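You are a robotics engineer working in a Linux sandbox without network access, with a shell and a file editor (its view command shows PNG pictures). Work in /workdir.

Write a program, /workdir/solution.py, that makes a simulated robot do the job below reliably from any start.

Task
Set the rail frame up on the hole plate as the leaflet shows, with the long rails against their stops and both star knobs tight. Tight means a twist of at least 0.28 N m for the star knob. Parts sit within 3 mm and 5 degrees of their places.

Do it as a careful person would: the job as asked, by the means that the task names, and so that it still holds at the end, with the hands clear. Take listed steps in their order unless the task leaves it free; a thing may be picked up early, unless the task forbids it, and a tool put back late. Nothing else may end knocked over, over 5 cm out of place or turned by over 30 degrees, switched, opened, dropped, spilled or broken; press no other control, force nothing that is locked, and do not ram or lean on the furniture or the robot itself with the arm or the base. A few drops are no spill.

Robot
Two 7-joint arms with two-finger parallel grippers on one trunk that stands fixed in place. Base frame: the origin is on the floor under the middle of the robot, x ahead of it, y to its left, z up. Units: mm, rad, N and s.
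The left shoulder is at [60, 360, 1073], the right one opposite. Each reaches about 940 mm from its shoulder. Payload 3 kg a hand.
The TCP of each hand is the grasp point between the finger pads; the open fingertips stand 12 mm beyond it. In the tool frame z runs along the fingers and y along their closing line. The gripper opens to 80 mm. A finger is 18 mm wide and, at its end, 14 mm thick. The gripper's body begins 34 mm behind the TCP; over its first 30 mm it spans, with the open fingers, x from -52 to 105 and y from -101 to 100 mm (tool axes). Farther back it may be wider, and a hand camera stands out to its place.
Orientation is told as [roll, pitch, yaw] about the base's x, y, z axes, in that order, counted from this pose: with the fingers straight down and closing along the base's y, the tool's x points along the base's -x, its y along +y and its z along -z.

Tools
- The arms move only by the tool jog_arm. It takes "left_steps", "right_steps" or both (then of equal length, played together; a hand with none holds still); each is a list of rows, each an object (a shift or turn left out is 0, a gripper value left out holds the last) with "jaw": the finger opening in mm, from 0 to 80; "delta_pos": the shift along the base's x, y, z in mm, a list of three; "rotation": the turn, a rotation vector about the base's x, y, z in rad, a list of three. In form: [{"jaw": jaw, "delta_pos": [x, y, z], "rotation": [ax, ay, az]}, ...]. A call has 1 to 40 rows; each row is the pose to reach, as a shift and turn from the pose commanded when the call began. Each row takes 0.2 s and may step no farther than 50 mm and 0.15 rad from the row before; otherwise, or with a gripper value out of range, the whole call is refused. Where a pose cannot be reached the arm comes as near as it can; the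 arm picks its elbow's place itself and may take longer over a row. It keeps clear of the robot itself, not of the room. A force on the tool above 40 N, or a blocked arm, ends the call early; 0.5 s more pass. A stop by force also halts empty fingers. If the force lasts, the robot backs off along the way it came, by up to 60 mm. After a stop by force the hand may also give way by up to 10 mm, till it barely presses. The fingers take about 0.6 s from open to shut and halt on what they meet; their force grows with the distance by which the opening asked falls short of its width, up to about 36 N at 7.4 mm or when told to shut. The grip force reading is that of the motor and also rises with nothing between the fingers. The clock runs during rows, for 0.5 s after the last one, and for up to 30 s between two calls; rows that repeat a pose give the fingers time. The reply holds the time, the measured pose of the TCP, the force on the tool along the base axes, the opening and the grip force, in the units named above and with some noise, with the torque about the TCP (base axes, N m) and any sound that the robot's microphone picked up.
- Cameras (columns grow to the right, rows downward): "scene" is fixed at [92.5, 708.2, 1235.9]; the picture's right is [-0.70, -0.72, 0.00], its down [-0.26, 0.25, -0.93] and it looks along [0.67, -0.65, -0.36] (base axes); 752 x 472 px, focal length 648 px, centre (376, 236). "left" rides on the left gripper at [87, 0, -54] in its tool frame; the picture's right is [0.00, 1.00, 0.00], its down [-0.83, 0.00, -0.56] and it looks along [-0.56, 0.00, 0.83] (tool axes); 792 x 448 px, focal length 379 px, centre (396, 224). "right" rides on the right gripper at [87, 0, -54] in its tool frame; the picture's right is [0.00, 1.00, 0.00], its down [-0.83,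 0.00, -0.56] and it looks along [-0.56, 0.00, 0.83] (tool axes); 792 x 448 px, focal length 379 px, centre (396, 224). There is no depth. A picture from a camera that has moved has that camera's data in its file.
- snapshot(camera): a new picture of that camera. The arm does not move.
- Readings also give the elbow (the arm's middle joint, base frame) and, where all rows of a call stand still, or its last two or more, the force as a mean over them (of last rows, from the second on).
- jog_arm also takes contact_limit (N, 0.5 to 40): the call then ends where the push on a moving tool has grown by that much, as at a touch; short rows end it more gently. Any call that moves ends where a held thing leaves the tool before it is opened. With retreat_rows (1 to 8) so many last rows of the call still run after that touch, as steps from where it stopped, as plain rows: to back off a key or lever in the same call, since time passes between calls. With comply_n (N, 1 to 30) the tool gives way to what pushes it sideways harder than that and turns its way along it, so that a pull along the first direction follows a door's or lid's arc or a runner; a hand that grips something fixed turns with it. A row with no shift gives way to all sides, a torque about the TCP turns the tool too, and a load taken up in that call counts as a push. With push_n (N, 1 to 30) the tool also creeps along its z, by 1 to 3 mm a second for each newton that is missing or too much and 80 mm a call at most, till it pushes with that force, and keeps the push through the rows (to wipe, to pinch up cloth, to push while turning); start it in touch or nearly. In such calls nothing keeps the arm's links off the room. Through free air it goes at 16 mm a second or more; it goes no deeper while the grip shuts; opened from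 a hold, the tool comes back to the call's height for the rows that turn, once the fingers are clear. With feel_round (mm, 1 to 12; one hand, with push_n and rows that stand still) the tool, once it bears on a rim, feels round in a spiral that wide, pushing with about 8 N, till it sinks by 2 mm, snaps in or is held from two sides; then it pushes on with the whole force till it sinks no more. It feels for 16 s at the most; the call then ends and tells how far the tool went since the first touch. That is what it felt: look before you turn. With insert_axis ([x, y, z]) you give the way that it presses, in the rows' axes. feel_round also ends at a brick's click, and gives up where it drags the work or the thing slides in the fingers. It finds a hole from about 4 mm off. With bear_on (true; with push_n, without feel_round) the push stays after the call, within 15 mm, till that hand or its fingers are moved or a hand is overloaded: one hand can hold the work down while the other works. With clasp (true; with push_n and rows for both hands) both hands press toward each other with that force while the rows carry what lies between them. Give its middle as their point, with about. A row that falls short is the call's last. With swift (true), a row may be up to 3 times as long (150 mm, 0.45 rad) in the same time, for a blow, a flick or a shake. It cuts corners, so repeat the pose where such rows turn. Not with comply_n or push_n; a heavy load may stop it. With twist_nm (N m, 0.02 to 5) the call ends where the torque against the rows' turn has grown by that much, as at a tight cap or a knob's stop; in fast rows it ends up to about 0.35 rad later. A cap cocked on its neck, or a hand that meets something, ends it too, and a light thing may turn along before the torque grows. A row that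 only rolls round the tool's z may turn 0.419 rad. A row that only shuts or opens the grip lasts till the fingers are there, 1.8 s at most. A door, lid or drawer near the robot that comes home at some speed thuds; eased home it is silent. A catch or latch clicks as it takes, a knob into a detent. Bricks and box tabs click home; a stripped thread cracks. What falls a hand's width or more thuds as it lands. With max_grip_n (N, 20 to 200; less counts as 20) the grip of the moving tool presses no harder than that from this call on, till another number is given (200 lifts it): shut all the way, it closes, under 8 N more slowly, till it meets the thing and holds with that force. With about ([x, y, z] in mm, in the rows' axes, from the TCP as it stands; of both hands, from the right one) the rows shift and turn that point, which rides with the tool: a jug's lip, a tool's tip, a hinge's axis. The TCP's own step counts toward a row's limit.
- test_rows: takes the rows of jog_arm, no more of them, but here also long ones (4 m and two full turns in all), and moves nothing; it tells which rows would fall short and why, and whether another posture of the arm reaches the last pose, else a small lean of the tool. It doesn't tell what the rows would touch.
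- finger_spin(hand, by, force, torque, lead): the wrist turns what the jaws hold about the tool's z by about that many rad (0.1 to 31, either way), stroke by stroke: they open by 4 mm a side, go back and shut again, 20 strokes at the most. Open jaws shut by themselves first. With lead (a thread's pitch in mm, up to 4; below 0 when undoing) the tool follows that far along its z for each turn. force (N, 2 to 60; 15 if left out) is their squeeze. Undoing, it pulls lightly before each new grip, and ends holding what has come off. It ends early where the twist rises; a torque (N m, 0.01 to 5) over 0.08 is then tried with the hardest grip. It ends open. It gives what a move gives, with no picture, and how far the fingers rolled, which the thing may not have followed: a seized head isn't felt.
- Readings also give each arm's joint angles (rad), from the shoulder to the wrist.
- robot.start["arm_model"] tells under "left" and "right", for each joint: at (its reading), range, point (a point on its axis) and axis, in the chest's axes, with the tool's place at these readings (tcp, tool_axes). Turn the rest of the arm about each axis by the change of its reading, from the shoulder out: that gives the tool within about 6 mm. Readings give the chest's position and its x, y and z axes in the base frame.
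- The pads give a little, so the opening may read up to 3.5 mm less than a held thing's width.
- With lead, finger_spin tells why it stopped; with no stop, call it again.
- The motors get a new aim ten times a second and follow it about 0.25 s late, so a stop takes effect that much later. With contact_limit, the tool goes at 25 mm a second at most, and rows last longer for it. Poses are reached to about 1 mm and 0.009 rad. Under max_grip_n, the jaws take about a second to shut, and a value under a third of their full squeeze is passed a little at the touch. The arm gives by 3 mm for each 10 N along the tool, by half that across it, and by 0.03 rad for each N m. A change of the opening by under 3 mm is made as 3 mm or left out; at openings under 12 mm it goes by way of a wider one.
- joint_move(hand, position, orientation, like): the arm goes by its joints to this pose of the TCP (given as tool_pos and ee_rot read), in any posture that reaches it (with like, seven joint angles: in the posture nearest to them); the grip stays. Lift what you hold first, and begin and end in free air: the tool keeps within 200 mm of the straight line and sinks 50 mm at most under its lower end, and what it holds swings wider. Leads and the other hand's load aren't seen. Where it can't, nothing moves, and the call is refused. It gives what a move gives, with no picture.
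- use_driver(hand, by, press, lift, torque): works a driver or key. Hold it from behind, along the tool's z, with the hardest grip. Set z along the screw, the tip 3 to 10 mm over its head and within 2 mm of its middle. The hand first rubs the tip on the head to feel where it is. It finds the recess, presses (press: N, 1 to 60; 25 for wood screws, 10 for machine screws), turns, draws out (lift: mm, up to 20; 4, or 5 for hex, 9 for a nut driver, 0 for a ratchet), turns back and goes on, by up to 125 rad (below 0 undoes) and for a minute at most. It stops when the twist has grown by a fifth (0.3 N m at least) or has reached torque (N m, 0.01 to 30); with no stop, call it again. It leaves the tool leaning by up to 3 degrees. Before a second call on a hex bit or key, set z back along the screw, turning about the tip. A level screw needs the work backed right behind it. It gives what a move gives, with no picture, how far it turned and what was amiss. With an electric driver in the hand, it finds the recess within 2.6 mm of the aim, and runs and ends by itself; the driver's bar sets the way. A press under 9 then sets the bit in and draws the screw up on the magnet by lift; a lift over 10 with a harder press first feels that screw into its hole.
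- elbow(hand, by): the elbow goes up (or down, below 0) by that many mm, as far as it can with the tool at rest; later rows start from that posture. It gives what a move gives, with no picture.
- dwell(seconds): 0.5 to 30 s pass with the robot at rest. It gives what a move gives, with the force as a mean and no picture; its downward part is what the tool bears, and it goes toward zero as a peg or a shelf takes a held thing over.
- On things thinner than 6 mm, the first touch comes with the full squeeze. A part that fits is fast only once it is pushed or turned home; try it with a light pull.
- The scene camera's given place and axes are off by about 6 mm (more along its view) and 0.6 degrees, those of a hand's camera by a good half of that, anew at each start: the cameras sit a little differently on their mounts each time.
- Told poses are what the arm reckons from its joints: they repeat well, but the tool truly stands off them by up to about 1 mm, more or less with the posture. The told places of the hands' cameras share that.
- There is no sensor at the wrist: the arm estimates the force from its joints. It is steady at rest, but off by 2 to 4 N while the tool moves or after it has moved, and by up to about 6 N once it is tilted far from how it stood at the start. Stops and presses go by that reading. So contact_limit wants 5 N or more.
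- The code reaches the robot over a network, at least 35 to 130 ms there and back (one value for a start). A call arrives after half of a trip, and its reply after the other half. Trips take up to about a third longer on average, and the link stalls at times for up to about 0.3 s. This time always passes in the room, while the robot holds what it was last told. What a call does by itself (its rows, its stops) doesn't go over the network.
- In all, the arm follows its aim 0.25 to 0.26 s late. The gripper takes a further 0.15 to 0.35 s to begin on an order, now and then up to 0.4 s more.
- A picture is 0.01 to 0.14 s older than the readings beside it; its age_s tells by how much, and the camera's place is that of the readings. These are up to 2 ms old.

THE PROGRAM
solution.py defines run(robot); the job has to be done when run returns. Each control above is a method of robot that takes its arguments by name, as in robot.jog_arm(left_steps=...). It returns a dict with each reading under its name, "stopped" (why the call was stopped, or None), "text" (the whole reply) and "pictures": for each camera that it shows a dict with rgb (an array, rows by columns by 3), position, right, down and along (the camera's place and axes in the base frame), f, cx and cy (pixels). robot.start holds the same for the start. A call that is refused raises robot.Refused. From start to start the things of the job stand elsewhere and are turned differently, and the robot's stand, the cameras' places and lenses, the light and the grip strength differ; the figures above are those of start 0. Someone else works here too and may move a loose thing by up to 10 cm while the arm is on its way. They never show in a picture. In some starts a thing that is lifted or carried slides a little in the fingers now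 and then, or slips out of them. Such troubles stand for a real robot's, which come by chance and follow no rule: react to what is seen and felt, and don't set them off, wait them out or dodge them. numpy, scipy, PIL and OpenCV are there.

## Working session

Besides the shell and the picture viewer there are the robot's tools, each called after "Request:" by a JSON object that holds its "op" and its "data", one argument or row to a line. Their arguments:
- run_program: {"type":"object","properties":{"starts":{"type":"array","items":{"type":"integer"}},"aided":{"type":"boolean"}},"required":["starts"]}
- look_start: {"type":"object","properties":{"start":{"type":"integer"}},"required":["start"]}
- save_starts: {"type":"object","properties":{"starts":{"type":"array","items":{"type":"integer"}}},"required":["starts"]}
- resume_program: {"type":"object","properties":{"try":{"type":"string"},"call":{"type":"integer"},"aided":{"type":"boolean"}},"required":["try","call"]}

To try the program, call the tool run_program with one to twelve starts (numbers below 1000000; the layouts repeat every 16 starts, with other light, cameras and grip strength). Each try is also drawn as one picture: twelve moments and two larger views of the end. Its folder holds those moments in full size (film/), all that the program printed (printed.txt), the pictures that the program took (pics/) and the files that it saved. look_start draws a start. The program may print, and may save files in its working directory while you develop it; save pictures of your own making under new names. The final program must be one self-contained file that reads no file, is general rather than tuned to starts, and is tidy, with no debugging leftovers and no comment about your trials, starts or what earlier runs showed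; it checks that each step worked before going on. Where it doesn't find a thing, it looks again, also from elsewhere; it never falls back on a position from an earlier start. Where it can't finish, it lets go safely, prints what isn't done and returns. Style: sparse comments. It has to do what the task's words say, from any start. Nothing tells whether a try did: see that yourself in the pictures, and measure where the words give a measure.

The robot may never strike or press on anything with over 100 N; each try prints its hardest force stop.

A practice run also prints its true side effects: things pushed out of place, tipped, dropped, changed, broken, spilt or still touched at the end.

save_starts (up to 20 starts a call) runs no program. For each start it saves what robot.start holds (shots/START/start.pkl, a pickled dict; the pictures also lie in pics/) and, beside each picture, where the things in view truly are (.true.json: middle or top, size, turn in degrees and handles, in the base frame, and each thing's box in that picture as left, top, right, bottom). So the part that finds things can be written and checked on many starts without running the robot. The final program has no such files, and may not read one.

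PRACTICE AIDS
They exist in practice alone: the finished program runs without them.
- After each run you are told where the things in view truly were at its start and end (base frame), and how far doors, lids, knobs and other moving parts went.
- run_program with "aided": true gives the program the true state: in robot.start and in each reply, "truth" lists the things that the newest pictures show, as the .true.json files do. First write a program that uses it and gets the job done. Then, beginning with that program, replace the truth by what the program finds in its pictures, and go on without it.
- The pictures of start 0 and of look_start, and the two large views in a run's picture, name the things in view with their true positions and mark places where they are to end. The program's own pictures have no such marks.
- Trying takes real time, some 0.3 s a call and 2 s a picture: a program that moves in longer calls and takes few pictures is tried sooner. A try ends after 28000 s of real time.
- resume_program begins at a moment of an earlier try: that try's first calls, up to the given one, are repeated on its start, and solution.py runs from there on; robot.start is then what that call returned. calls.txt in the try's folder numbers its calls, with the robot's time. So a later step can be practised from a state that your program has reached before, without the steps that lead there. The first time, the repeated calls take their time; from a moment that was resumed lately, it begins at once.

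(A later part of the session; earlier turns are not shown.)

```bash
cd /workdir && cat src/f_hand.py src/g_plan.py
```

```text
# ---------------------------------------------------------------- the hands

HAND_BOXES = [([-21, -102, -100], [21, 102, -34]), ([-53, -23, -85], [-20, 23, -39]),
              ([70, -24, -85], [106, 24, -42]), ([20, -12, -100], [80, 12, -60]),
              ([-55, -55, -260], [55, 55, -90])]
CRUISE = 135.0


def clearance(tool, jaw, cloud, floor=TABLE):
    """The least gap between a hand at this pose and the table or a cloud of points."""
    low, high = np.array(finger_boxes(jaw) + HAND_BOXES, np.float32).transpose(1, 0, 2)
    middle, half = (low + high) / 2, (high - low) / 2
    gap = (apply(tool, middle)[:, 2] - half @ np.abs(tool[2, :3])).min() - floor
    local = apply(inverse(tool), cloud).astype(np.float32)
    for m, h in zip(middle, half):
        gap = (np.abs(local - m) - h).max(1).min(initial=gap)
    return gap


def hand_cloud(tool, jaw):
    fingers = [box_points(*box, 4.0) for box in finger_boxes(jaw)]
    return apply(tool, np.vstack(fingers + [box_points(*box, 13.0) for box in HAND_BOXES]))


class Hand:
    def __init__(self, robot, name):
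        self.robot, self.name = robot, name
        self.side = 1 if name == 'left' else -1
        self.plate = np.eye(4)
        self.mount = np.zeros(6)
        self.bias = np.zeros(3)
        self.reply = robot.start
        self.part = self.grip = self.width = self.source = None

    def read(self, key):
        return self.reply[f'{self.name}_{key}']

    @property
    def tool(self):
        R = Rotation.from_euler('xyz', self.read('ee_rot')).as_matrix() @ FINGERS_DOWN
        return inverse(self.plate) @ pose(np.array(self.read('tool_pos')) - self.bias, R)

    @property
    def shoulder(self):
        return apply(inverse(self.plate), [60.0, 360.0 * self.side, 1073.0])

    def look(self):
        raw = self.robot.snapshot(camera=self.name)['pictures'][self.name]
        picture = Picture(raw, self.read('opening'), self.mount, self.plate)
        self.bias = self.bias + 0.3 * self.plate[:3, :3] @ (self.tool[:3, 3] - picture.tool[:3, 3])
        return picture

    def wrist(self, T):
        """How far the wrist is from the shoulder at a pose, and about how far its last joint is turned."""
        z = T[:3, 2]
        out = T[:3, 3] - 207 * z - self.shoulder
        radial = out - (out @ z) * z
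        stretch = np.hypot(np.linalg.norm(radial) - 88, out @ z)
        roll = self.side * np.arctan2(radial @ T[:3, 1], -radial @ T[:3, 0])
        return stretch, 0.85 + wrap(roll - 0.85)

    def reaches(self, T, longest=713.0):
        stretch, roll = self.wrist(T)
        return stretch < longest and -2.05 < roll < 3.8

    def within_reach(self, T):
        """A pose in free air, drawn toward the shoulder as far as the arm needs."""
        beyond = max(0.0, self.wrist(T)[0] - 712)
        return shifted(T, 1.2 * beyond * unit((self.shoulder - T[:3, 3]) * [1, 1, 0]))

    def unwound(self, T):
        """A pose as place, yaw and lean, the yaw counted the way that the last joint allows."""
        z = T[:3, 2]
        swing = np.cross(-UP, z)
        swing = unit(swing) * np.arctan2(np.linalg.norm(swing), -z[2])
        yaw = heading(turn(*-swing) @ T[:3, :3] @ FINGERS_DOWN)
        out = T[:3, 3] - self.shoulder
        about = np.arctan2(out[1], out[0]) - self.side * self.wrist(T)[1]
        yaw = about + wrap(yaw - about)
        return np.r_[T[:3, 3], yaw, (turn(z=-yaw) @ swing)[:2]]

    def call(self, control, **arguments):
        self.reply = getattr(self.robot, control)(**arguments)
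        log_call(self, control, arguments)  #D
        stopped = self.reply['stopped']
        if self.part and (self.read('opening') < 8 or 'left the tool' in (stopped or '')):
            part, self.part = self.part, None
            part.lose(self.tool)
            raise Setback(f'the {part.shape.name} slipped out of the fingers')
        return stopped

    def play(self, rows, **options):
        return self.call('jog_arm', **{f'{self.name}_steps': rows}, **options)

    def between(self, A, B, step):
        """Poses on the straight way from A to B, a row apart, with a gentle start and end."""
        a, b = self.unwound(A), self.unwound(B)
        way, angle = np.linalg.norm(b[:3] - a[:3]), abs(b[3] - a[3]) + np.linalg.norm(b[4:] - a[4:])
        count = int(max(way / step, angle / 0.125, (way + 140 * angle) / 45)) + 1
        shares = np.r_[0.5, np.arange(1.5, count), count] if count > 2 and step > 10 else np.arange(1, count + 1)
        stations = a + np.outer(shares / count, b - a)
        return [pose(x[:3], turn(z=x[3]) @ turn(x[4], x[5]) @ FINGERS_DOWN) for x in stations]

    def move(self, *poses, step=45.0, jaw=None, **options):
        """Goes through the poses in straight lines; returns why it stopped short, if it did."""
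        start = self.tool
        rows = [T for A, B in zip((start, *poses), poses) for T in self.between(A, B, step)]
        rows = [self.within_reach(T) if T[2, 3] > CRUISE - 5 else T for T in rows + rows[-1:]]
        to_base = self.plate[:3, :3]
        while rows:
            batch, rows = rows[:40], rows[40:]
            steps = [{'delta_pos': (to_base @ (T[:3, 3] - start[:3, 3])).tolist(),
                      'rotation': (to_base @ rotvec(T[:3, :3] @ start[:3, :3].T)).tolist(),
                      **({} if jaw is None else {'jaw': float(jaw)})} for T in batch]
            stopped = self.play(steps, **options)
            start = batch[-1]
            if stopped or self.miss(start) > 10 or askew(self.tool, start) > 0.1:
                return stopped or 'out of reach'
        return None

    def miss(self, T):
        return np.linalg.norm(self.tool[:3, 3] - T[:3, 3])

    def settle(self, T, within=0.6):
        for _ in range(3):
            self.move(T, step=10)
            if apart(self.tool, T) < within and askew(self.tool, T) < 0.008:
                break

    def travel(self, T, jaw=None):
        """Goes to a pose by way of a height that clears everything on the table."""
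        T = self.within_reach(T) if T[2, 3] > CRUISE - 5 else T
        for attempt in range(4):
            if attempt == 2:
                self.unwind()
            here = self.tool
            near = apart(here, T) < 12 and askew(here, T) < 0.15
            way = [] if near else [raised(P, CRUISE - P[2, 3]) for P in (here, T) if P[2, 3] < CRUISE - 5]
            if way and here[2, 3] < CRUISE - 5 and jaw is not None:
                self.move(way.pop(0))
            stopped = self.move(*way, T, jaw=jaw)
            if not stopped and self.miss(T) < 4:
                return
            if stopped not in (None, 'out of reach'):
                break
        raise Setback(f'the {self.name} hand did not get where it was sent')

    def unwind(self):
        """Brings an arm whose joints have run to their ends back into the posture in which it began."""
        here = self.tool
        self.move(raised(here, max(0, CRUISE - here[2, 3])), pose([-230, here[1, 3], 260], here[:3, :3]))
        if self.tool[2, 3] > CRUISE - 5:
            position, orientation, like = (self.robot.start[f'{self.name}_{key}']
                                           for key in ('tool_pos', 'ee_rot', 'joint angles'))
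            with contextlib.suppress(self.robot.Refused):
                self.call('joint_move', hand=self.name, position=position, orientation=orientation, like=like)

    def feel_to(self, T, step=5.0, force=9.0):
        """Moves gently till it is there or touches something; returns how far it is from the pose."""
        for _ in range(3):
            before = self.miss(T)
            if not self.move(T, step=step, contact_limit=force) or not 1.5 < self.miss(T) < before - 1.5:
                break
        return self.miss(T)

    def set_jaw(self, jaw):
        self.play([{'jaw': float(jaw)}] * 2)
        return self.read('opening')

    def park(self):
        T = pose([-310, 490 * self.side, 260], aim(self.side * -0.9, 0.1))
        if self.miss(T) > 20:
            self.travel(T)


# ---------------------------------------------------------------- grips

class Grip:
    """A way to hold a part: `tool` is the tool's pose in the part's frame."""

    def __init__(self, width, height, tilt, along=0.0, roll=0.0, yaw=0.0, back=0.0, cost=0.0):
        self.width, self.cost, self.jaw, self.square = width, cost, width + 11, not roll
        self.tool = drawn_back(pose([along, 0, height], turn(x=roll) @ aim(yaw, tilt)), back)


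def graded(**choices):
    """Every mix of the choices, each given best first, at a cost that grows with its rank."""
    choices = {key: np.atleast_1d(values) for key, values in choices.items()}
    ranks = itertools.product(*(range(len(values)) for values in choices.values()))
    return [Grip(cost=0.4 * sum(rank), **{key: choices[key][i] for key, i in zip(choices, rank)}) for rank in ranks]


GRIPS = {
    PIN: graded(width=25, height=[48, 52], tilt=[0.42, 0.3, 0.58]),
    POST: graded(width=22, height=58, tilt=[0.42, 0.3, 0.58]),
    WASHER: graded(width=30, height=[9, 12, 15], tilt=[0.3, 0.15, 0.45, 0]),
    KNOB: graded(width=41.5, height=[29, 33], tilt=[0.0, 0.2, 0.4], yaw=np.pi / 2),
    BAR: graded(width=25, height=[14, 17], tilt=[0.3, 0.4, 0.15]),
    SHORT_RAIL: graded(width=40, height=[28, 32], tilt=[0.36, 0.25, 0.48], along=[-12, -22, -32, 12, 25],
                       roll=[0, 0.1, -0.1, 0.2, -0.2]),
    LONG_RAIL: graded(width=40, height=[28, 31], tilt=[0.2, 0.46, 0.56], along=[0, 10, -10, 20, -20]),
}

FROM_FOOT = [sign * tilt for tilt in (1.57, 1.85, 2.1, 2.35, 2.6, 2.9) for sign in (-1, 1)]
FROM_HEAD = [sign * tilt for tilt in (1.3, 1.05, 0.8, 0.55, 0.25) for sign in (-1, 1)]
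ON_SIDE = [QUARTER, -QUARTER]


def across(shape, tilts, *sections):
    """Grips across a turned part, at sections given as (width, height), in which the fingers touch no more of it."""
    grips = [grip for width, height in sections for grip in graded(width=width, height=height, tilt=tilts, back=[3, 7])]
    return [grip for grip in grips if clearance(grip.tool, grip.width + 1, shape.cloud, -np.inf) > 0]


def by_ends(shape):
    return graded(width=shape.height, height=shape.height / 2, tilt=0, roll=ON_SIDE, back=[4, 7])


# A fallen part is taken so that its usual grip stays free for the other hand.
FALLEN_GRIPS = {
    PIN: across(PIN, FROM_FOOT, (15.7, 8), (25, 26)),
    POST: across(POST, FROM_FOOT, (15.7, 8), (26, 24)),
    KNOB: across(KNOB, FROM_FOOT[2:], (22, 6), (22, 3)),
    WASHER: [],
    BAR: graded(width=12, height=6, tilt=[0.4, 0.2], along=-60, roll=ON_SIDE, back=5),
    SHORT_RAIL: graded(width=30, height=15, tilt=[0.45, 0.3], along=-38, roll=ON_SIDE, back=10),
    LONG_RAIL: graded(width=30, height=15, tilt=[0.4, 0.2], along=-70, roll=ON_SIDE, back=8),
}

# Further grips, good enough to move a part from an awkward spot to a better one.
MAKESHIFT_GRIPS = {
    PIN: across(PIN, FROM_FOOT + FROM_HEAD, (25, 36), (25, 52)) + by_ends(PIN),
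    POST: across(POST, FROM_FOOT + FROM_HEAD, (16, 41), (22, 58)) + across(POST, FROM_HEAD, (26, 24)) + by_ends(POST),
    KNOB: across(KNOB, FROM_FOOT + FROM_HEAD, (41.5, 28), (22, 6)) + by_ends(KNOB),
    WASHER: graded(width=30, height=[13, 16.5], tilt=[0.3, 0.45, 0.6, 0, -0.2], roll=[0, 0.12, -0.12]),
    BAR: graded(width=25, height=[15, 18], tilt=[0.3, 0.5, 0.65, 0], along=[-25, -45, -65, 30, 60]),
    SHORT_RAIL: graded(width=40, height=[30, 34], tilt=[0.6, 0.75, 0], along=[-25, -36, 0, 30], roll=[0, 0.15, -0.15])
    + graded(width=30, height=15, tilt=[0.3, 0.55, 0], along=[0, -28], roll=ON_SIDE, back=12),
    LONG_RAIL: graded(width=40, height=31, tilt=[0.3, 0], along=[0, 35, -35], roll=[0, 0.15, -0.15])
    + graded(width=30, height=15, tilt=[0.3, 0], along=[0, 30, -30], roll=ON_SIDE, back=12),
}


# The gap in mm that a hand keeps from other things. Its model is generous, so at a pinch it may feel its way closer.
MARGIN, TIGHT = 0.5, -3.0


def spins(shape, grip):
    """The turns about its own axis that leave a part feeling the same to the fingers."""
    step = np.pi if isinstance(shape, Block) else shape.period / 2 if grip.width > 40 and shape.period else 0.16
    return np.arange(0, 2 * np.pi - 0.01, step)


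def pose_cost(hand, tool, jaw, cloud, margin):
    if tool[2, 2] > -0.5 or not hand.reaches(tool, 713.5 - margin):
        return np.inf
    gap = min(clearance(tool, jaw, cloud), clearance(raised(tool, 22), jaw, cloud) + 1)
    stretch, roll = hand.wrist(tool)
    awkward = 0.25 * abs(roll - 2.8) + 5 * max(0, roll - 3.55) + 0.05 * max(0, stretch - 695) + 2 * abs(tool[2, 1])
    return np.inf if gap < margin else awkward + 0.3 * max(0, 4.5 - gap) ** 2


def best_tool(hand, where, shape, grip, cloud, margin=MARGIN):
    """The cheapest of the like poses in which a hand can hold a part, with its cost."""
    options = (spun(where, angle) @ grip.tool for angle in spins(shape, grip))
    return min(((pose_cost(hand, T, grip.jaw, cloud, margin), T) for T in options), key=lambda option: option[0])


def meeting(giver, taker, cloud):
    """How one hand can pass its part to the other: (giver's tool, taker's tool, taker's grip), or None."""
    shape, held = giver.part.shape, inverse(giver.grip)
    body = hand_cloud(held, giver.width + 11)
    best, least = None, np.inf
    for grip in (grip for grip in GRIPS[shape] if grip.square):
        for angle in spins(shape, grip)[::1 if shape.period else 2]:
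            tool = spun(np.eye(4), angle) @ grip.tool
            gap = min(clearance(drawn_back(tool, way), grip.jaw, body, floor=-np.inf) for way in (0, 20))
            cost = grip.cost + 0.3 * max(0, 6 - gap) ** 2 - 3 * held[:3, 2] @ tool[:3, 2]
            if gap < 1 or cost > least:
                continue
            down, aside = unit(held[:3, 2] + tool[:3, 2]), giver.side * unit(tool[:3, 2] - held[:3, 2])
            for yaw, z in itertools.product((0, 0.35, -0.35, 0.7, -0.7), (95, 125, 175)):
                T = pose([-70, 0, z], turn(z=yaw) @ turn(y=-0.2) @ np.array([np.cross(down, aside), aside, -down]))
                tools = {giver: T @ held, taker: T @ tool}
                total = cost + abs(yaw) + z / 50 + sum(0.3 * (hand.wrist(P)[1] - 0.85) ** 2 for hand, P in tools.items())
                if total < least and all(hand.reaches(P) and clearance(P, 60, cloud) > 15 for hand, P in tools.items()):
                    best, least = (*tools.values(), grip), total
    return best
```

```bash
cd /workdir && sed -n 1,300p src/i_job.py
```

```text
# ---------------------------------------------------------------- moving a part

# Shifts along the pads, for a part that does not go in where it was seen to fit.
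PROBES = (0, 0, 1.3, -1.3, 2.6, -2.6)


class Fitter(Bench):
    """Takes single parts from where they lie to where they belong."""

    def plan(self, part, start, place, grips, margin=MARGIN):
        """How to take a part to a place in one grip: (hand, grip, tool at the start, tool at the place)."""
        here, there = self.cloud(start, part), self.cloud(place, part)
        for hand in self.hands_by(start[1, 3]):
            best, least = None, np.inf
            for grip in sorted(grips, key=lambda grip: grip.cost):
                if grip.cost >= least:
                    break
                cost, take = best_tool(hand, start, part.shape, grip, here, margin)
                if grip.cost + cost < least:
                    more, put = best_tool(hand, place, part.shape, grip, there)
                    if grip.cost + cost + more < least:
                        best, least = (hand, grip, take, put), grip.cost + cost + more
            if best:
                return best
        return None

    def close_on(self, hand, part, grip, tool):
        """Shuts the fingers; true if they then hold something as wide as the part."""
        if abs(hand.set_jaw(0) - grip.width + 1) > 2.6:
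            hand.set_jaw(grip.jaw)
            return False
        hand.grip = shifted(inverse(tool) @ part.pose, (inverse(hand.tool) @ tool)[:3, 3] * [1, 0, 1])
        hand.part, hand.width, hand.source, part.pose = part, grip.width, (part.pose, tool), None
        return True

    def approach(self, hand, part, tool, jaw):
        """Goes above a pose and measures the part once more; false if it is not as it was thought to be.

        The fingers may hide much of it, so a part that other views have just shown unmoved is trusted.
        """
        self.other(hand).park()
        before, confirmed, part.confirmed = part.pose, part.confirmed, False
        hand.travel(raised(tool, 42), jaw=jaw)
        if not self.refind(hand.look(), part) and not confirmed:
            self.search(part, before)
            part.confirmed = apart(before, part.pose) < 3
            return False
        return apart(before, part.pose) < 4 and askew(before, part.pose) < 0.12

    def grasp(self, hand, part, grip, tool):
        """Closes the fingers on a part; false, with the part's place brought up to date, if that fails."""
        before = part.pose
        if not self.approach(hand, part, tool, grip.jaw):
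            return False
        tool = part.pose @ inverse(before) @ tool
        hand.settle(raised(tool, 20), within=1.0)
        if hand.feel_to(tool) > 2.5:
            tips = lattice(0, np.array([-1, 1]) * (grip.jaw / 2 + 7), 12)
            self.felt = np.vstack([self.felt, apply(hand.tool, tips)])
        elif self.close_on(hand, part, grip, tool):
            return True
        hand.move(raised(tool, 42), step=20)
        self.search(part, part.pose)
        return False

    def lift(self, part, plan):
        hand, grip, take, _ = plan
        if self.grasp(hand, part, grip, take):
            self.felt = self.felt[:0]
            hand.move(raised(hand.tool, 27), step=9)
        return bool(hand.part)

    def carry(self, hand, T):
        """Takes the held part to a pose, no higher than it takes to clear what lies on the way."""
        def cells(points):
            return tuple(np.clip(points[:, :2] / 5 + 150, 0, 299).astype(int).T)

        if sum(part.pose is None for part in self.parts) == 1:
            points, ground = self.obstacles(hand.part), np.zeros((300, 300))
            np.maximum.at(ground, cells(points), points[:, 2])
            ground = cv2.dilate(ground, np.ones((9, 9), np.uint8))
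            body = np.vstack([apply(hand.grip, hand.part.shape.cloud), hand_cloud(np.eye(4), hand.width)])
            way = [hand.tool] + [hand.within_reach(P) for P in hand.between(hand.tool, T, 22)]
            bodies = (apply(raised(P, -P[2, 3]), body) for P in way)
            gap = 12 + 0.04 * hand.part.shape.length
            needed = np.minimum([(ground[cells(points)] + gap - points[:, 2]).max() for points in bodies], CRUISE)
            needed[[0, -1]] = np.maximum(needed[[0, -1]], [hand.tool[2, 3], T[2, 3]])
            rows = np.arange(len(way))
            heights = (needed - 12 * np.maximum(np.abs(rows[:, None] - rows) - 1, 0)).max(1)
            way = [raised(P, z - P[2, 3]) for P, z in zip(way, heights)]
            if hand.move(way[0], *way, way[-1], T) not in (None, 'out of reach'):
                raise Setback(f'the {hand.part.shape.name} met something on its way')
        if hand.miss(T) > 4:
            hand.travel(T)

    def held_over(self, hand, place):
        """The tool's pose that puts the held part on a place in the grip that it has, or None."""
        grip, above = Grip(hand.width, 0, 0), raised(place, 3)
        grip.tool = inverse(hand.grip)
        cost, put = best_tool(hand, above, hand.part.shape, grip, self.cloud(above, hand.part))
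        return raised(put, -3) if cost < np.inf else None

    def fetch(self, part, place, upright=False):
        """Takes a part up in a grip that suits its place; returns the hand and its pose at that place."""
        shape = part.shape
        usual = [grip for grip in GRIPS[shape] if grip.square and (not upright or grip.tool[2, 2] < -0.999)]

        def plan_from(T):
            fallen = lean(T) > 0.6
            return self.plan(part, T, place, usual) or fallen and self.plan(part, T, T, FALLEN_GRIPS[shape])

        for _ in range(10):
            plan = plan_from(part.pose)
            if not plan:
                if not (self.relay(part, plan_from) or self.nudge(part, plan_from) or self.relay(part, plan_from, TIGHT)):
                    self.felt = self.felt[:0]
                    part.lose(part.pose)
                    raise Setback(f'there is no way to grip the {shape.name}')
            elif self.lift(part, plan):
                hand, grip, _, put = plan
                if grip not in usual:
                    hand = self.hand_over(hand, part)
                    put = self.held_over(hand, place)
                if put is not None and (not upright or put[2, 2] < -0.999):
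                    return hand, put
                self.put_aside(hand)
        raise Setback(f'the {shape.name} could not be taken')

    def free_spots(self, part, fallen=False):
        """Places where a part may be set down for a while: upright, and if it has fallen also on its side."""
        shape = part.shape
        levels, yaws = [(-182, y, TABLE) for y in (-10, -70, 50, -130, 110, -190, 170)], [QUARTER]
        if shape.length < 100:
            levels, yaws = levels + [(-70, 0, 0), (60, 0, 0)], yaws + [0]
        if shape in PEGS:
            spots = [pose([x, y, -20]) for x in (-100, -50) for y in (-25, 25)]
        else:
            spots = [pose(level, turn(z=yaw)) for level in levels for yaw in yaws]
        if fallen:
            lying = shifted(shape.on_side(), -apply(shape.on_side(), shape.height / 2 * UP) * [1, 1, 0])
            spots += [pose(level, turn(z=yaw + end)) @ lying for level in levels for yaw in yaws for end in (0, np.pi)]
        return [T for T in spots if self.room(part, T) > 5]

    def relay(self, part, suits, margin=MARGIN):
        """Moves a part in any grip to a spot that suits the next one; false if there is no way to one."""
        shape, here = part.shape, self.cloud(part.pose, part)
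        grips = [grip for grip in GRIPS[shape] + FALLEN_GRIPS[shape] + MAKESHIFT_GRIPS[shape]
                 if any(best_tool(hand, part.pose, shape, grip, here, margin)[0] < np.inf for hand in self.hands)]
        for spot in self.free_spots(part, fallen=lean(part.pose) > 0.6):
            plan = apart(spot, part.pose) > 5 and self.plan(part, part.pose, spot, grips, margin)
            if plan and suits(spot):
                if self.lift(part, plan):
                    self.set_down(plan[0], spot, plan[3])
                return True
        return False

    def hooks(self, part):
        """Ways to draw a part aside with an edge of the shut fingertips: (hand, tool, shift), the shortest first."""
        shape, T = part.shape, part.pose
        around, own = np.split(self.cloud(T, part), [-len(shape.cloud)])
        middle = apply(T, shape.height / 2 * UP)
        level = own[:, 2].max() - 3.5 if isinstance(shape, Block) or shape is WASHER else middle[2]
        turns = np.pi / 6 * np.array([3, -3, 0, 6, 2, -2, 4, -4, 1, -1, 5, -5])
        for way, angle in itertools.product((20, 32, 45, 70), heading(T) + turns):
            back = turn(z=angle)[:, 0]
            shift = -way * back
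            if (middle + shift)[0] < -205 or min(self.room(part, shifted(T, k * shift)) - 2 * k for k in (0.5, 1)) < -1:
                continue
            for hand, tilt, flip in itertools.product(self.hands_by(T[1, 3]), (0.35, 0.1, 0.6, -0.25), (1, -1)):
                gap = ((own - middle) @ back + np.tan(max(tilt, 0)) * (own[:, 2] - level)).max() + 1.3
                edge = pose([*(middle + gap * back)[:2], level], aim(angle + np.pi * (flip < 0), flip * tilt))
                tool = edge @ pose([9 * flip, 0, -12])
                stations = [shifted(tool, k * shift + 4 * UP) for k in (0, 0.5, 1)]
                if all(hand.reaches(P) and clearance(P, 0, around, TABLE + 4) > 0 for P in stations):
                    yield hand, tool, shift
                    break

    def nudge(self, part, suits):
        """Draws a part out from beside whatever hems it in, if it can to where it suits a grip; false if it cannot."""
        before, hooks = part.pose, list(self.hooks(part))
        if not hooks:
            return False
        toward_robot = min(hooks, key=lambda hook: hook[2][0])
        hand, tool, shift = next((hook for hook in hooks if suits(shifted(before, hook[2]))), toward_robot)
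        note('nudge', part.shape.name, shift, tool[:3, 2])  #D
        if self.approach(hand, part, tool, jaw=0):
            tool = part.pose @ inverse(before) @ tool
            hand.settle(raised(tool, 10 + 10 * isinstance(part.shape, Turned)))
            hand.feel_to(tool, step=2, force=6)
            hand.feel_to(shifted(hand.tool, shift), step=4, force=12)
            hand.move(raised(hand.tool, 30), step=10)
            self.search(part, shifted(before, shift))
        return True

    def hand_over(self, giver, part):
        """Rights a part that was taken as it lay, by passing it to the other hand; returns that hand."""
        taker = self.other(giver)
        giver.grip = held_at(giver.look(), part.shape, giver.grip)
        plan = meeting(giver, taker, self.cloud(pose([-70, 0, TABLE]), part))
        if plan is None:
            raise Setback(f'the {part.shape.name} cannot be passed from hand to hand')
        given, tool, grip = plan
        note('meeting', given[:3, 3], given[:3, 2], tool[:3, 3], tool[:3, 2], giver.wrist(given), taker.wrist(tool))  #D
        self.carry(giver, given)
        tool = giver.tool @ inverse(given) @ tool
        taker.travel(drawn_back(tool, 130), jaw=grip.jaw)
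        taker.move(drawn_back(tool, 30), step=25)
        where = giver.tool @ giver.grip
        overlay(taker.look(), part.shape, where, 'meet')  #D
        part.pose = where
        passed = taker.feel_to(tool) < 2.5 and self.close_on(taker, part, grip, tool)
        empty, part.pose, taker.source = giver if passed else taker, None, None
        empty.part = None
        empty.set_jaw(empty.read('opening') + 11 * passed)
        empty.move(drawn_back(empty.tool, 30), step=8)
        empty.move(drawn_back(empty.tool, 100))
        empty.park()
        if not passed:
            raise Setback(f'the other hand did not get hold of the {part.shape.name}')
        return taker

    def aimed(self, hand, place):
        """The tool's pose that puts the held part on a place, by a fresh look at both."""
        picture = hand.look()
        hand.grip = held_at(picture, hand.part.shape, hand.grip)
        offset = plate_offset(picture)
        note('plate offset', offset)  #D
        return shifted(turned_like(place, hand.tool @ hand.grip, hand.part.shape), offset) @ inverse(hand.grip)

    def thread_on(self, hand, place, put, entry):
        """Lowers the held part into a hole or slot, or over a stud, that it meets `entry` above its place."""
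        self.carry(hand, raised(put, entry + 12))
        for probe in PROBES:
            tool = self.aimed(hand, place)
            first = shifted(tool, probe * unit(np.cross(tool[:3, 1], UP)))
            hand.settle(raised(first, entry + 4))
            if hand.feel_to(raised(first, entry - 6), step=2.0) < 2.5 and hand.feel_to(first, step=3.5) < 3:
                return
            hand.move(raised(tool, entry + 12), step=8)
        raise Setback(f'the {hand.part.shape.name} does not go into its place')

    def let_go(self, hand):
        part, hand.part = hand.part, None
        part.pose = hand.tool @ hand.grip
        hand.set_jaw(hand.width + 11)
        hand.move(raised(hand.tool, 42), step=15)

    def set_down(self, hand, spot, put):
        part = hand.part
        if part.shape in PEGS and lean(spot) < 0.3:
            self.thread_on(hand, spot, put, 20)
        else:
            self.carry(hand, raised(put, 25))
            hand.feel_to(self.aimed(hand, spot), step=3.5, force=7)
        self.let_go(hand)
        part.pose = turned_like(spot, part.pose, part.shape)
        if not self.refind(hand.look(), part):
            self.search(part, spot)

    def put_aside(self, hand):
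        """Sets what a hand holds down on a free spot, or else where it came from."""
        part = hand.part
        for spot in self.free_spots(part, fallen=True):
            put = self.held_over(hand, spot)
            if put is not None:
                return self.set_down(hand, spot, put)
        if hand.source is None:
            raise Trouble(f'there is no room to set the {part.shape.name} down')
        self.set_down(hand, *hand.source)

    def measure(self, picture, part, place, rise=2.0):
        """How far a part is seen to be off its place: a shift and a turn, endless if it is not seen there."""
        shape = part.shape
        guess = turned_like(place, part.pose, shape)
        T, score = locate([picture], shape, guess, resting(1.5, rise), self.covers(place, part))
        shift, twist = T[:3, 3] - place[:3, 3] - plate_offset(picture), wrap(heading(T) - heading(guess))
        note('sits', shape.name, shift, round(1000 * twist), round(score, 2))  #D
        overlay(picture, shape, T, 'sits')  #D
        if not convincing(shape, score):
            return np.full(3, np.inf), np.inf
        part.pose = shifted(spun(guess, twist), shift * (np.abs(shift) > 1.5))
        return shift, twist * isinstance(shape, Block)

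    def sits(self, picture, part, place):
        shift, twist = self.measure(picture, part, place)
        return np.abs(shift).max() < 2.2 and abs(twist) < 0.07

    def bring(self, part, place, entry):
        """Sets a part on a place and makes sure, by a second look if need be, that it sits there."""
        hand, put = self.fetch(part, place)
        self.thread_on(hand, place, put, entry)
        self.let_go(hand)
        if not self.sits(hand.look(), part, place):
            if not self.sits(self.overview(*place[:2, 3], CRUISE, hand=hand), part, place):
                part.lose(place)
                raise Setback(f'the {part.shape.name} does not sit on its place')


# ---------------------------------------------------------------- the job
```

```bash
cd /workdir && sed -n 300,530p src/i_job.py; cat src/x_debug.py src/z_run.py src/y_t.py
```

```text
PIN_HOLES = ((100, 125), (-100, -125), (-100, 125), (50, 175), (-50, 175), (100, -125))
RAIL_X, END_STOP, KNOB_SEAT = 67.5, 162.5, 50.0


def rail_at(x, y, skew=0.0, roll=0.0):
    """A long rail's pose on the plate with its left end at (x, y), that end swung away by `skew`."""
    return pose([x, y, 0], turn(z=QUARTER - skew) @ turn(x=roll)) @ pose([-LONG_RAIL.length / 2, 0, 0])


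class Job(Fitter):
    def steps(self):
        sides = list(zip(('left', 'right'), STUDS))
        steps = [('finding the parts', self.survey)]
        steps += [(f'stop pin {n}', self.set_part, PIN, pose([*xy, -20])) for n, xy in enumerate(PIN_HOLES, 1)]
        steps += [('earth post', self.set_part, POST, pose([0, -175, -20]))]
        steps += [(f'{side} short rail', self.set_part, SHORT_RAIL, stud) for side, stud in sides]
        steps += [('far long rail', self.set_far_rail), ('near long rail', self.set_near_rail),
                  ('long rails against their stops', self.seat_rails)]
        steps += [(f'{side} clamp bar', self.set_part, BAR, raised(stud, 30)) for side, stud in sides]
        steps += [(f'{side} washer', self.set_part, WASHER, raised(stud, 42)) for side, stud in sides]
        steps += [('long rails still against their stops', self.check_rails)]
        steps += [(f'{side} star knob', self.set_knob, stud) for side, stud in sides]
        return steps + [('the last check', self.inspect)]

    def persist(self, step, *arguments):
        for _ in range(6):
            try:
                for hand in self.hands:
                    if hand.part:
                        self.put_aside(hand)
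                return step(*arguments)
            except Setback as setback:
                print(f'Setback: {setback}.')
                note('SETBACK', setback)  #D
        raise Trouble('it failed six times')

    def loose(self, shape, axis=0):
        """The next part of a kind: one that went missing, else the nearest or the rightmost."""
        parts = [part for part in self.parts if part.shape is shape and part.place is None]
        for part in parts:
            if part.lost is not None:
                self.search(part, part.lost)
                return part
        if all(part.pose is None for part in parts):
            self.search(parts[0], np.eye(4))
        return min((part for part in parts if part.pose is not None), key=lambda part: part.pose[axis, 3])

    def placed(self, shape):
        return [part for part in self.parts if part.shape is shape and part.place is not None]

    def set_part(self, shape, place):
        part = self.loose(shape)
        self.bring(part, place, 20 if shape in PEGS else STUD.height - place[2, 3])
        part.place = place

    def set_far_rail(self):
        """The far slot's middle is out of reach, so the rail is laid into the slot's right end and slid on."""
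        part = self.loose(LONG_RAIL, axis=1)
        if abs(part.pose[0, 3] - RAIL_X) > 6 or abs(part.pose[2, 3]) > 3 or lean(part.pose) > 0.05:
            self.bring(part, rail_at(75.9, 8, 0.067), 38)
        self.slide(part, RAIL_X)
        part.place = rail_at(RAIL_X, END_STOP)

    def slide(self, part, x):
        """Takes a long rail by its right end and steers it past short rail and side pin to the end pin.

        Its inner edge is kept up, so that it does not catch in the plate's holes.
        """
        hand, grip, out = self.right, Grip(40, 28, 0.46, along=-151), np.sign(x)
        part.pose = turned_like(part.pose, rail_at(0, 0), LONG_RAIL)
        end = part.pose[1, 3] + LONG_RAIL.length / 2
        if not self.grasp(hand, part, grip, part.pose @ grip.tool):
            raise Setback('the long rail could not be gripped at its end')
        for aside, y, skew in ((3.5, 70, 0.02), (-1.0, 105, -0.002), (-0.5, 156, 0)):
            for roll in (0.025, 0.05, 0.08) if y > end else ():
                way = raised(rail_at(x + out * aside, y, out * skew, out * roll), 0.3 + 20 * roll) @ inverse(hand.grip)
                if hand.feel_to(way) < 3:
                    break
                hand.move(shifted(way, [0, hand.tool[1, 3] - way[1, 3] - 18, 0]), step=4)
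        hand.move(shifted(hand.tool, [0, 10, 0]), step=1.0, contact_limit=8)
        self.let_go(hand)
        note('end at', part.pose[:3, 3])  #D
        part.pose = pose([*part.pose[:2, 3], 0], turn(z=heading(part.pose)))
        if part.pose[1, 3] + LONG_RAIL.length / 2 < END_STOP - 6:
            raise Setback('the long rail stuck on its way')

    def set_near_rail(self):
        part, place = self.loose(LONG_RAIL), rail_at(-RAIL_X - 0.6, END_STOP - 15)
        hand, put = self.fetch(part, place)
        self.thread_on(hand, place, put, 38)
        hand.move(shifted(hand.tool, [0.3, 8, 0.6]), step=4)
        hand.move(shifted(hand.tool, [0, 12, 0]), step=1.0, contact_limit=8)
        self.let_go(hand)
        note('end at', part.pose[:3, 3])  #D
        part.place = rail_at(-RAIL_X, END_STOP)

    def rail_gaps(self):
        """How far each long rail is from its side pins, at the worse one, and from its end pin."""
        pictures, gaps = [self.overview(0, -10, 150)], {}
        for part in self.placed(LONG_RAIL):
            shift, twist = self.measure(pictures[0], part, part.place)
            if twist == np.inf:
                shift, twist = self.measure(self.overview(-30, -60, 190), part, part.place)
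            if twist == np.inf or abs(shift[2]) > 3:
                raise Setback('a long rail is not seen in its slot')
            gaps[part] = abs(shift[0]) + 125 * abs(twist), -shift[1]
        return gaps

    def push(self, start, way, jaw):
        """Sets the fingers down beside a rail and presses it slowly that way, till it gives no more."""
        hand = self.right
        hand.travel(raised(start, 25), jaw=jaw)
        if hand.feel_to(start) < 3:
            hand.move(shifted(start, way), step=0.6, contact_limit=10)
            hand.move(start, step=3)

    def seat_rails(self):
        for part, (_, short) in self.rail_gaps().items():
            x = part.place[0, 3]
            if short > 8:
                self.slide(part, x)
            self.push(pose([x, -186, 32], aim(0, 0.2)), [0, 14, 0], jaw=0)
        for part in self.placed(LONG_RAIL):
            self.push(pose([0, -25, 26], aim(-QUARTER, 0)), [7 * np.sign(part.place[0, 3]), 0, 0], jaw=60)
        if np.max(list(self.rail_gaps().values())) > 1.3:
            raise Setback('a long rail is not against its stops')

    def check_rails(self):
        if np.max(list(self.rail_gaps().values())) > 1.0:
            self.seat_rails()

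    def set_knob(self, stud):
        part = next((part for part in self.placed(KNOB) if apart(part.place, stud) < 1), None) or self.start_knob(stud)
        hand = self.hands_by(stud[1, 3])[0]
        self.other(hand).park()
        for _ in range(9):
            self.straddle(hand, part)
            if self.spin(hand) and part.pose[2, 3] < KNOB_SEAT + 4:
                break
        self.straddle(hand, part)
        for _ in range(14):
            if self.firm_stroke(hand, part) < 0.08:
                hand.move(raised(hand.tool, 42), step=15)
                if abs(part.pose[2, 3] - KNOB_SEAT) < 2:
                    return
                break
        raise Setback('the star knob is not tight on its washer')

    def start_knob(self, stud):
        part, place = self.loose(KNOB), raised(stud, STUD.height)
        hand, put = self.fetch(part, place, upright=True)
        self.carry(hand, raised(put, 12))
        tool = self.aimed(hand, place)
        if lean(tool) < np.pi - 0.05:
            raise Setback('the star knob is cocked in the fingers')
        hand.settle(raised(tool, 3))
        hand.move(raised(tool, -7), step=1, contact_limit=6)
        note('knob base', (hand.tool @ hand.grip)[:3, 3])  #D
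        hand.part, part.pose, part.place = None, hand.tool @ hand.grip, raised(stud, KNOB_SEAT)
        self.spin(hand)
        return part

    def spin(self, hand):
        return hand.call('finger_spin', hand=hand.name, by=14, force=20, torque=0.5, lead=1.5)

    def straddle(self, hand, part):
        """Measures how far down and round a knob is, and sets the open fingers to its lobes."""
        stud = raised(part.place, -KNOB_SEAT)
        if apart(hand.tool, stud) > 5:
            hand.travel(pose([*stud[:2, 3], CRUISE], aim(hand.side * QUARTER, 0)), jaw=62)
        for _ in range(2):
            picture = hand.look()
            guesses = [raised(spun(stud, heading(part.pose)), z) for z in (50, 54, 58, 62)]
            T, score = max((locate([picture], KNOB, T, resting(0.6, 3.0)) for T in guesses), key=lambda found: found[1])
            note('knob', T[:3, 3], round(heading(T), 3), round(score, 2), plate_offset(picture))  #D
            overlay(picture, KNOB, T, 'knob')  #D
            if score > 0.4:
                break
            hand.move(spun(raised(hand.tool, 15), 0.4), step=15, jaw=62)
        else:
            part.lose(stud)
            raise Setback('the star knob is not on its stud')
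        part.pose = raised(spun(stud, heading(T)), T[2, 3])
        tools = [spun(part.pose, angle) @ GRIPS[KNOB][0].tool for angle in spins(KNOB, GRIPS[KNOB][0])]
        tool = min(tools, key=lambda T: abs(hand.wrist(T)[1] - 0.85))
        hand.move(pose(hand.tool[:3, 3], tool[:3, :3]))
        if hand.feel_to(tool, step=4) > 2.5:
            raise Setback('the fingers do not get round the star knob')

    def firm_stroke(self, hand, part):
        """Turns a knob with the hardest grip; returns how far it is seen to have followed."""
        before = heading(part.pose)
        hand.play([{'jaw': 0.0}] * 2, max_grip_n=200)
        hand.play([{'rotation': [0, 0, -0.04 * row]} for row in range(1, 16)])
        note('   twist', hand.read('moment'))  #D
        hand.set_jaw(62)
        self.straddle(hand, part)
        return (before - heading(part.pose) + 0.15) % KNOB.period - 0.15

    def inspect(self):
        """Looks once more at everything that can be seen, from up to three sides."""
        doubtful = [part for shape in (PIN, POST, LONG_RAIL, BAR, KNOB) for part in self.placed(shape)]
        for x, y in ((0, -100), (0, 100), (-70, 10), (60, -40)):
            if doubtful:
                picture = self.overview(x, y, 170)
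                doubtful = [part for part in doubtful if not self.sits(picture, part, part.place)]
        if doubtful:
            raise Trouble('not seen in place: ' + ', '.join(part.shape.name for part in doubtful))

    def stand_down(self):
        """Leaves both hands empty and clear of the work."""
        for hand in self.hands:
            for action in (self.put_aside, self.lower_and_open, Hand.park):
                if hand.part or action is Hand.park:
                    try:
                        action(hand)
                    except (Trouble, hand.robot.Refused) as trouble:
                        print(f'While clearing away: {trouble}.')

    def lower_and_open(self, hand):
        hand.feel_to(raised(hand.tool, TABLE - hand.tool[2, 3]))
        self.let_go(hand)
import os, pickle, time
np.set_printoptions(precision=2, suppress=True, linewidth=200)
LOG = open('log.txt', 'w')
COUNT = [0]


def note(*things):
    print(*things, file=LOG, flush=True)


def log_call(hand, control, arguments):
    r = hand.reply
    rows = arguments.get(hand.name + '_steps', [])
    opts = {k: v for k, v in arguments.items() if not k.endswith('_steps') and k != 'hand'}
    note('  %.1f' % r['clock'], hand.name[0], control[:3], len(rows), opts or '', hand.tool[:3, 3], 'F', hand.read('wrist_force'),
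         'jaw', hand.read('opening'), hand.read('grip_force'), r['stopped'] or '', r.get('sound') or '')
    if control != 'jog_arm' or r['stopped'] or 'feel_round' in opts or any(w in r['text'] for w in ('short', 'thud', 'click', 'heard')):
        note('     TEXT', ' | '.join(l for l in r['text'].split('\n') if not l.startswith(('left_', 'right_', 'chest', 'clock', 'truth')))[:600])


def log_truth(reply):
    for t in reply.get('truth') or []:
        if isinstance(t, dict) and 'centre' in t:
            note('   TRUTH', t['name'], np.array(t['centre']) - [780, -20, 768], t.get('yaw'), t.get('size'))


def overlay(picture, shape, T, tag):
    im = cv2.resize((255 * (picture.raw['rgb'] / 255) ** 0.7).astype(np.uint8), None, fx=1.5, fy=1.5, interpolation=cv2.INTER_CUBIC)
    for u in (picture.project(seen_edges(picture, shape, T)[0]) + 0.5) * 1.5 - 0.5:
        cv2.circle(im, (int(round(u[0] * 16)), int(round(u[1] * 16))), 10, (255, 0, 255), -1, cv2.LINE_AA, 4)
    COUNT[0] += 1
    name = 'o%03d_%s_%s' % (COUNT[0], tag, shape.name.split()[0])
    cv2.imwrite(name + '.jpg', im[..., ::-1])
    pickle.dump(dict(raw=picture.raw, jaw=picture.jaw, camera=picture.camera, tool=picture.tool, T=T, shape=shape.name), open(name + '.pkl', 'wb'))
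    note('    ', name)


def save_state(job, name):
    state = dict(hands={h.name: (h.plate, h.mount, h.bias) for h in (job.left, job.right)}, leaflet=job.leaflet,
                 parts=[(p.pose, p.place) for p in job.parts])
    pickle.dump(state, open('state_%s.pkl' % name, 'wb'))
    note('STATE', name, job.robot.dwell(seconds=0.5)['clock'])


def load_state(job, path):
    state = pickle.load(open(path, 'rb'))
    for h in (job.left, job.right):
        h.plate, h.mount, h.bias = state['hands'][h.name]
    job.leaflet = state['leaflet']
    for p, (T, place) in zip(job.parts, state['parts']):
        p.pose, p.place = T, (T if place is True else None if place is False else place)




def run(robot):
    job = Job(robot)
    steps = job.steps()
    try:
        while steps:
            note('STEP', steps[0][0], round(max(job.right.reply['clock'], job.left.reply['clock'])))  #D
            job.persist(*steps[0][1:])
            save_state(job, '%02d' % (len(job.steps()) - len(steps)))  #D
            steps.pop(0)
        print('The rail frame is set up, and both star knobs are tight.')
    except (Trouble, robot.Refused) as trouble:
        print(f'Stopped: {trouble}. Not done: {", ".join(step[0] for step in steps)}.')
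    job.stand_down()


DROP = [None]
_travel = Hand.travel
def travel(self, T, jaw=None):
    if self.part and DROP[0] is not None:
        share, DROP[0] = DROP[0], None
        a, b = self.unwound(self.tool), self.unwound(T)
        x = a + share * (b - a)
        _travel(self, pose([x[0], x[1], CRUISE], turn(z=x[3]) @ turn(x[4], x[5]) @ FINGERS_DOWN))
        part, self.part = self.part, None
        note('DROP', part.shape.name, self.tool[:3, 3])
        self.set_jaw(self.width + 8)
        self.robot.dwell(seconds=3)
        part.lose(self.tool)
        for t in self.robot.snapshot(camera='scene').get('truth') or []:
            if t['name'].split()[-1] == part.shape.name.split()[-1] and (t['tilt'] or t['name'][:4] not in 'stop'):
                note('   TRUTH', t['name'], np.array(t['centre']) - [780, -20, 768], t['yaw'], 'tilt', t['tilt'])
        raise Setback('DROP ' + part.shape.name)
    return _travel(self, T, jaw)
Hand.travel = travel


def trial(job, name, share, step, *arguments):
    DROP[0] = share
    note('STEP', name)
    t0 = max(job.right.reply['clock'], job.left.reply['clock'])
    try:
        job.persist(step, *arguments)
        print(name, 'OK', round(max(job.right.reply['clock'], job.left.reply['clock']) - t0))
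    except Trouble as e:
        print(name, 'FAILED', e)
        job.parts = [p for p in job.parts if p.lost is None]
        job.stand_down()
    save_state(job, name.replace(' ', ''))


def aside(job, shape, place):
    part = job.loose(shape)
    hand, put = job.fetch(part, place)
    hand.travel(raised(put, 40))
    job.put_aside(hand)


def run(robot):
    job = Job(robot)
    rng = np.random.default_rng(int(robot.start['pictures']['scene']['rgb'].sum()))
    steps = job.steps()
    pins = rng.choice([1, 2, 3, 4, 5, 6], 1)
    chosen = ['stop pin %d' % n for n in pins] + ['earth post', rng.choice(['left', 'right']) + ' short rail', rng.choice(['left', 'right']) + rng.choice([' washer', ' clamp bar']), rng.choice(['left', 'right']) + ' star knob']
    if rng.random() < 0.3: chosen.append(rng.choice(['far', 'near']) + ' long rail')
    for name, *step in steps:
        share = (rng.random() * (0.15 if rng.random() < 0.5 else 0.9)) if name in chosen else None
        DROP[0] = share
        note('STEP', name, round(max(job.right.reply['clock'], job.left.reply['clock'])))
        try:
            job.persist(*step)
        except Trouble as e:
            print(name, 'FAILED', e)
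            note('FAILED', e)
            job.parts = [p for p in job.parts if p.lost is None]
            job.stand_down()
        except ValueError as e:
            print(name, 'ValueError', e)
        except IndexError as e:
            print(name, 'IndexError', e)
        save_state(job, '%02d' % [s[0] for s in steps].index(name))
    job.stand_down()
```

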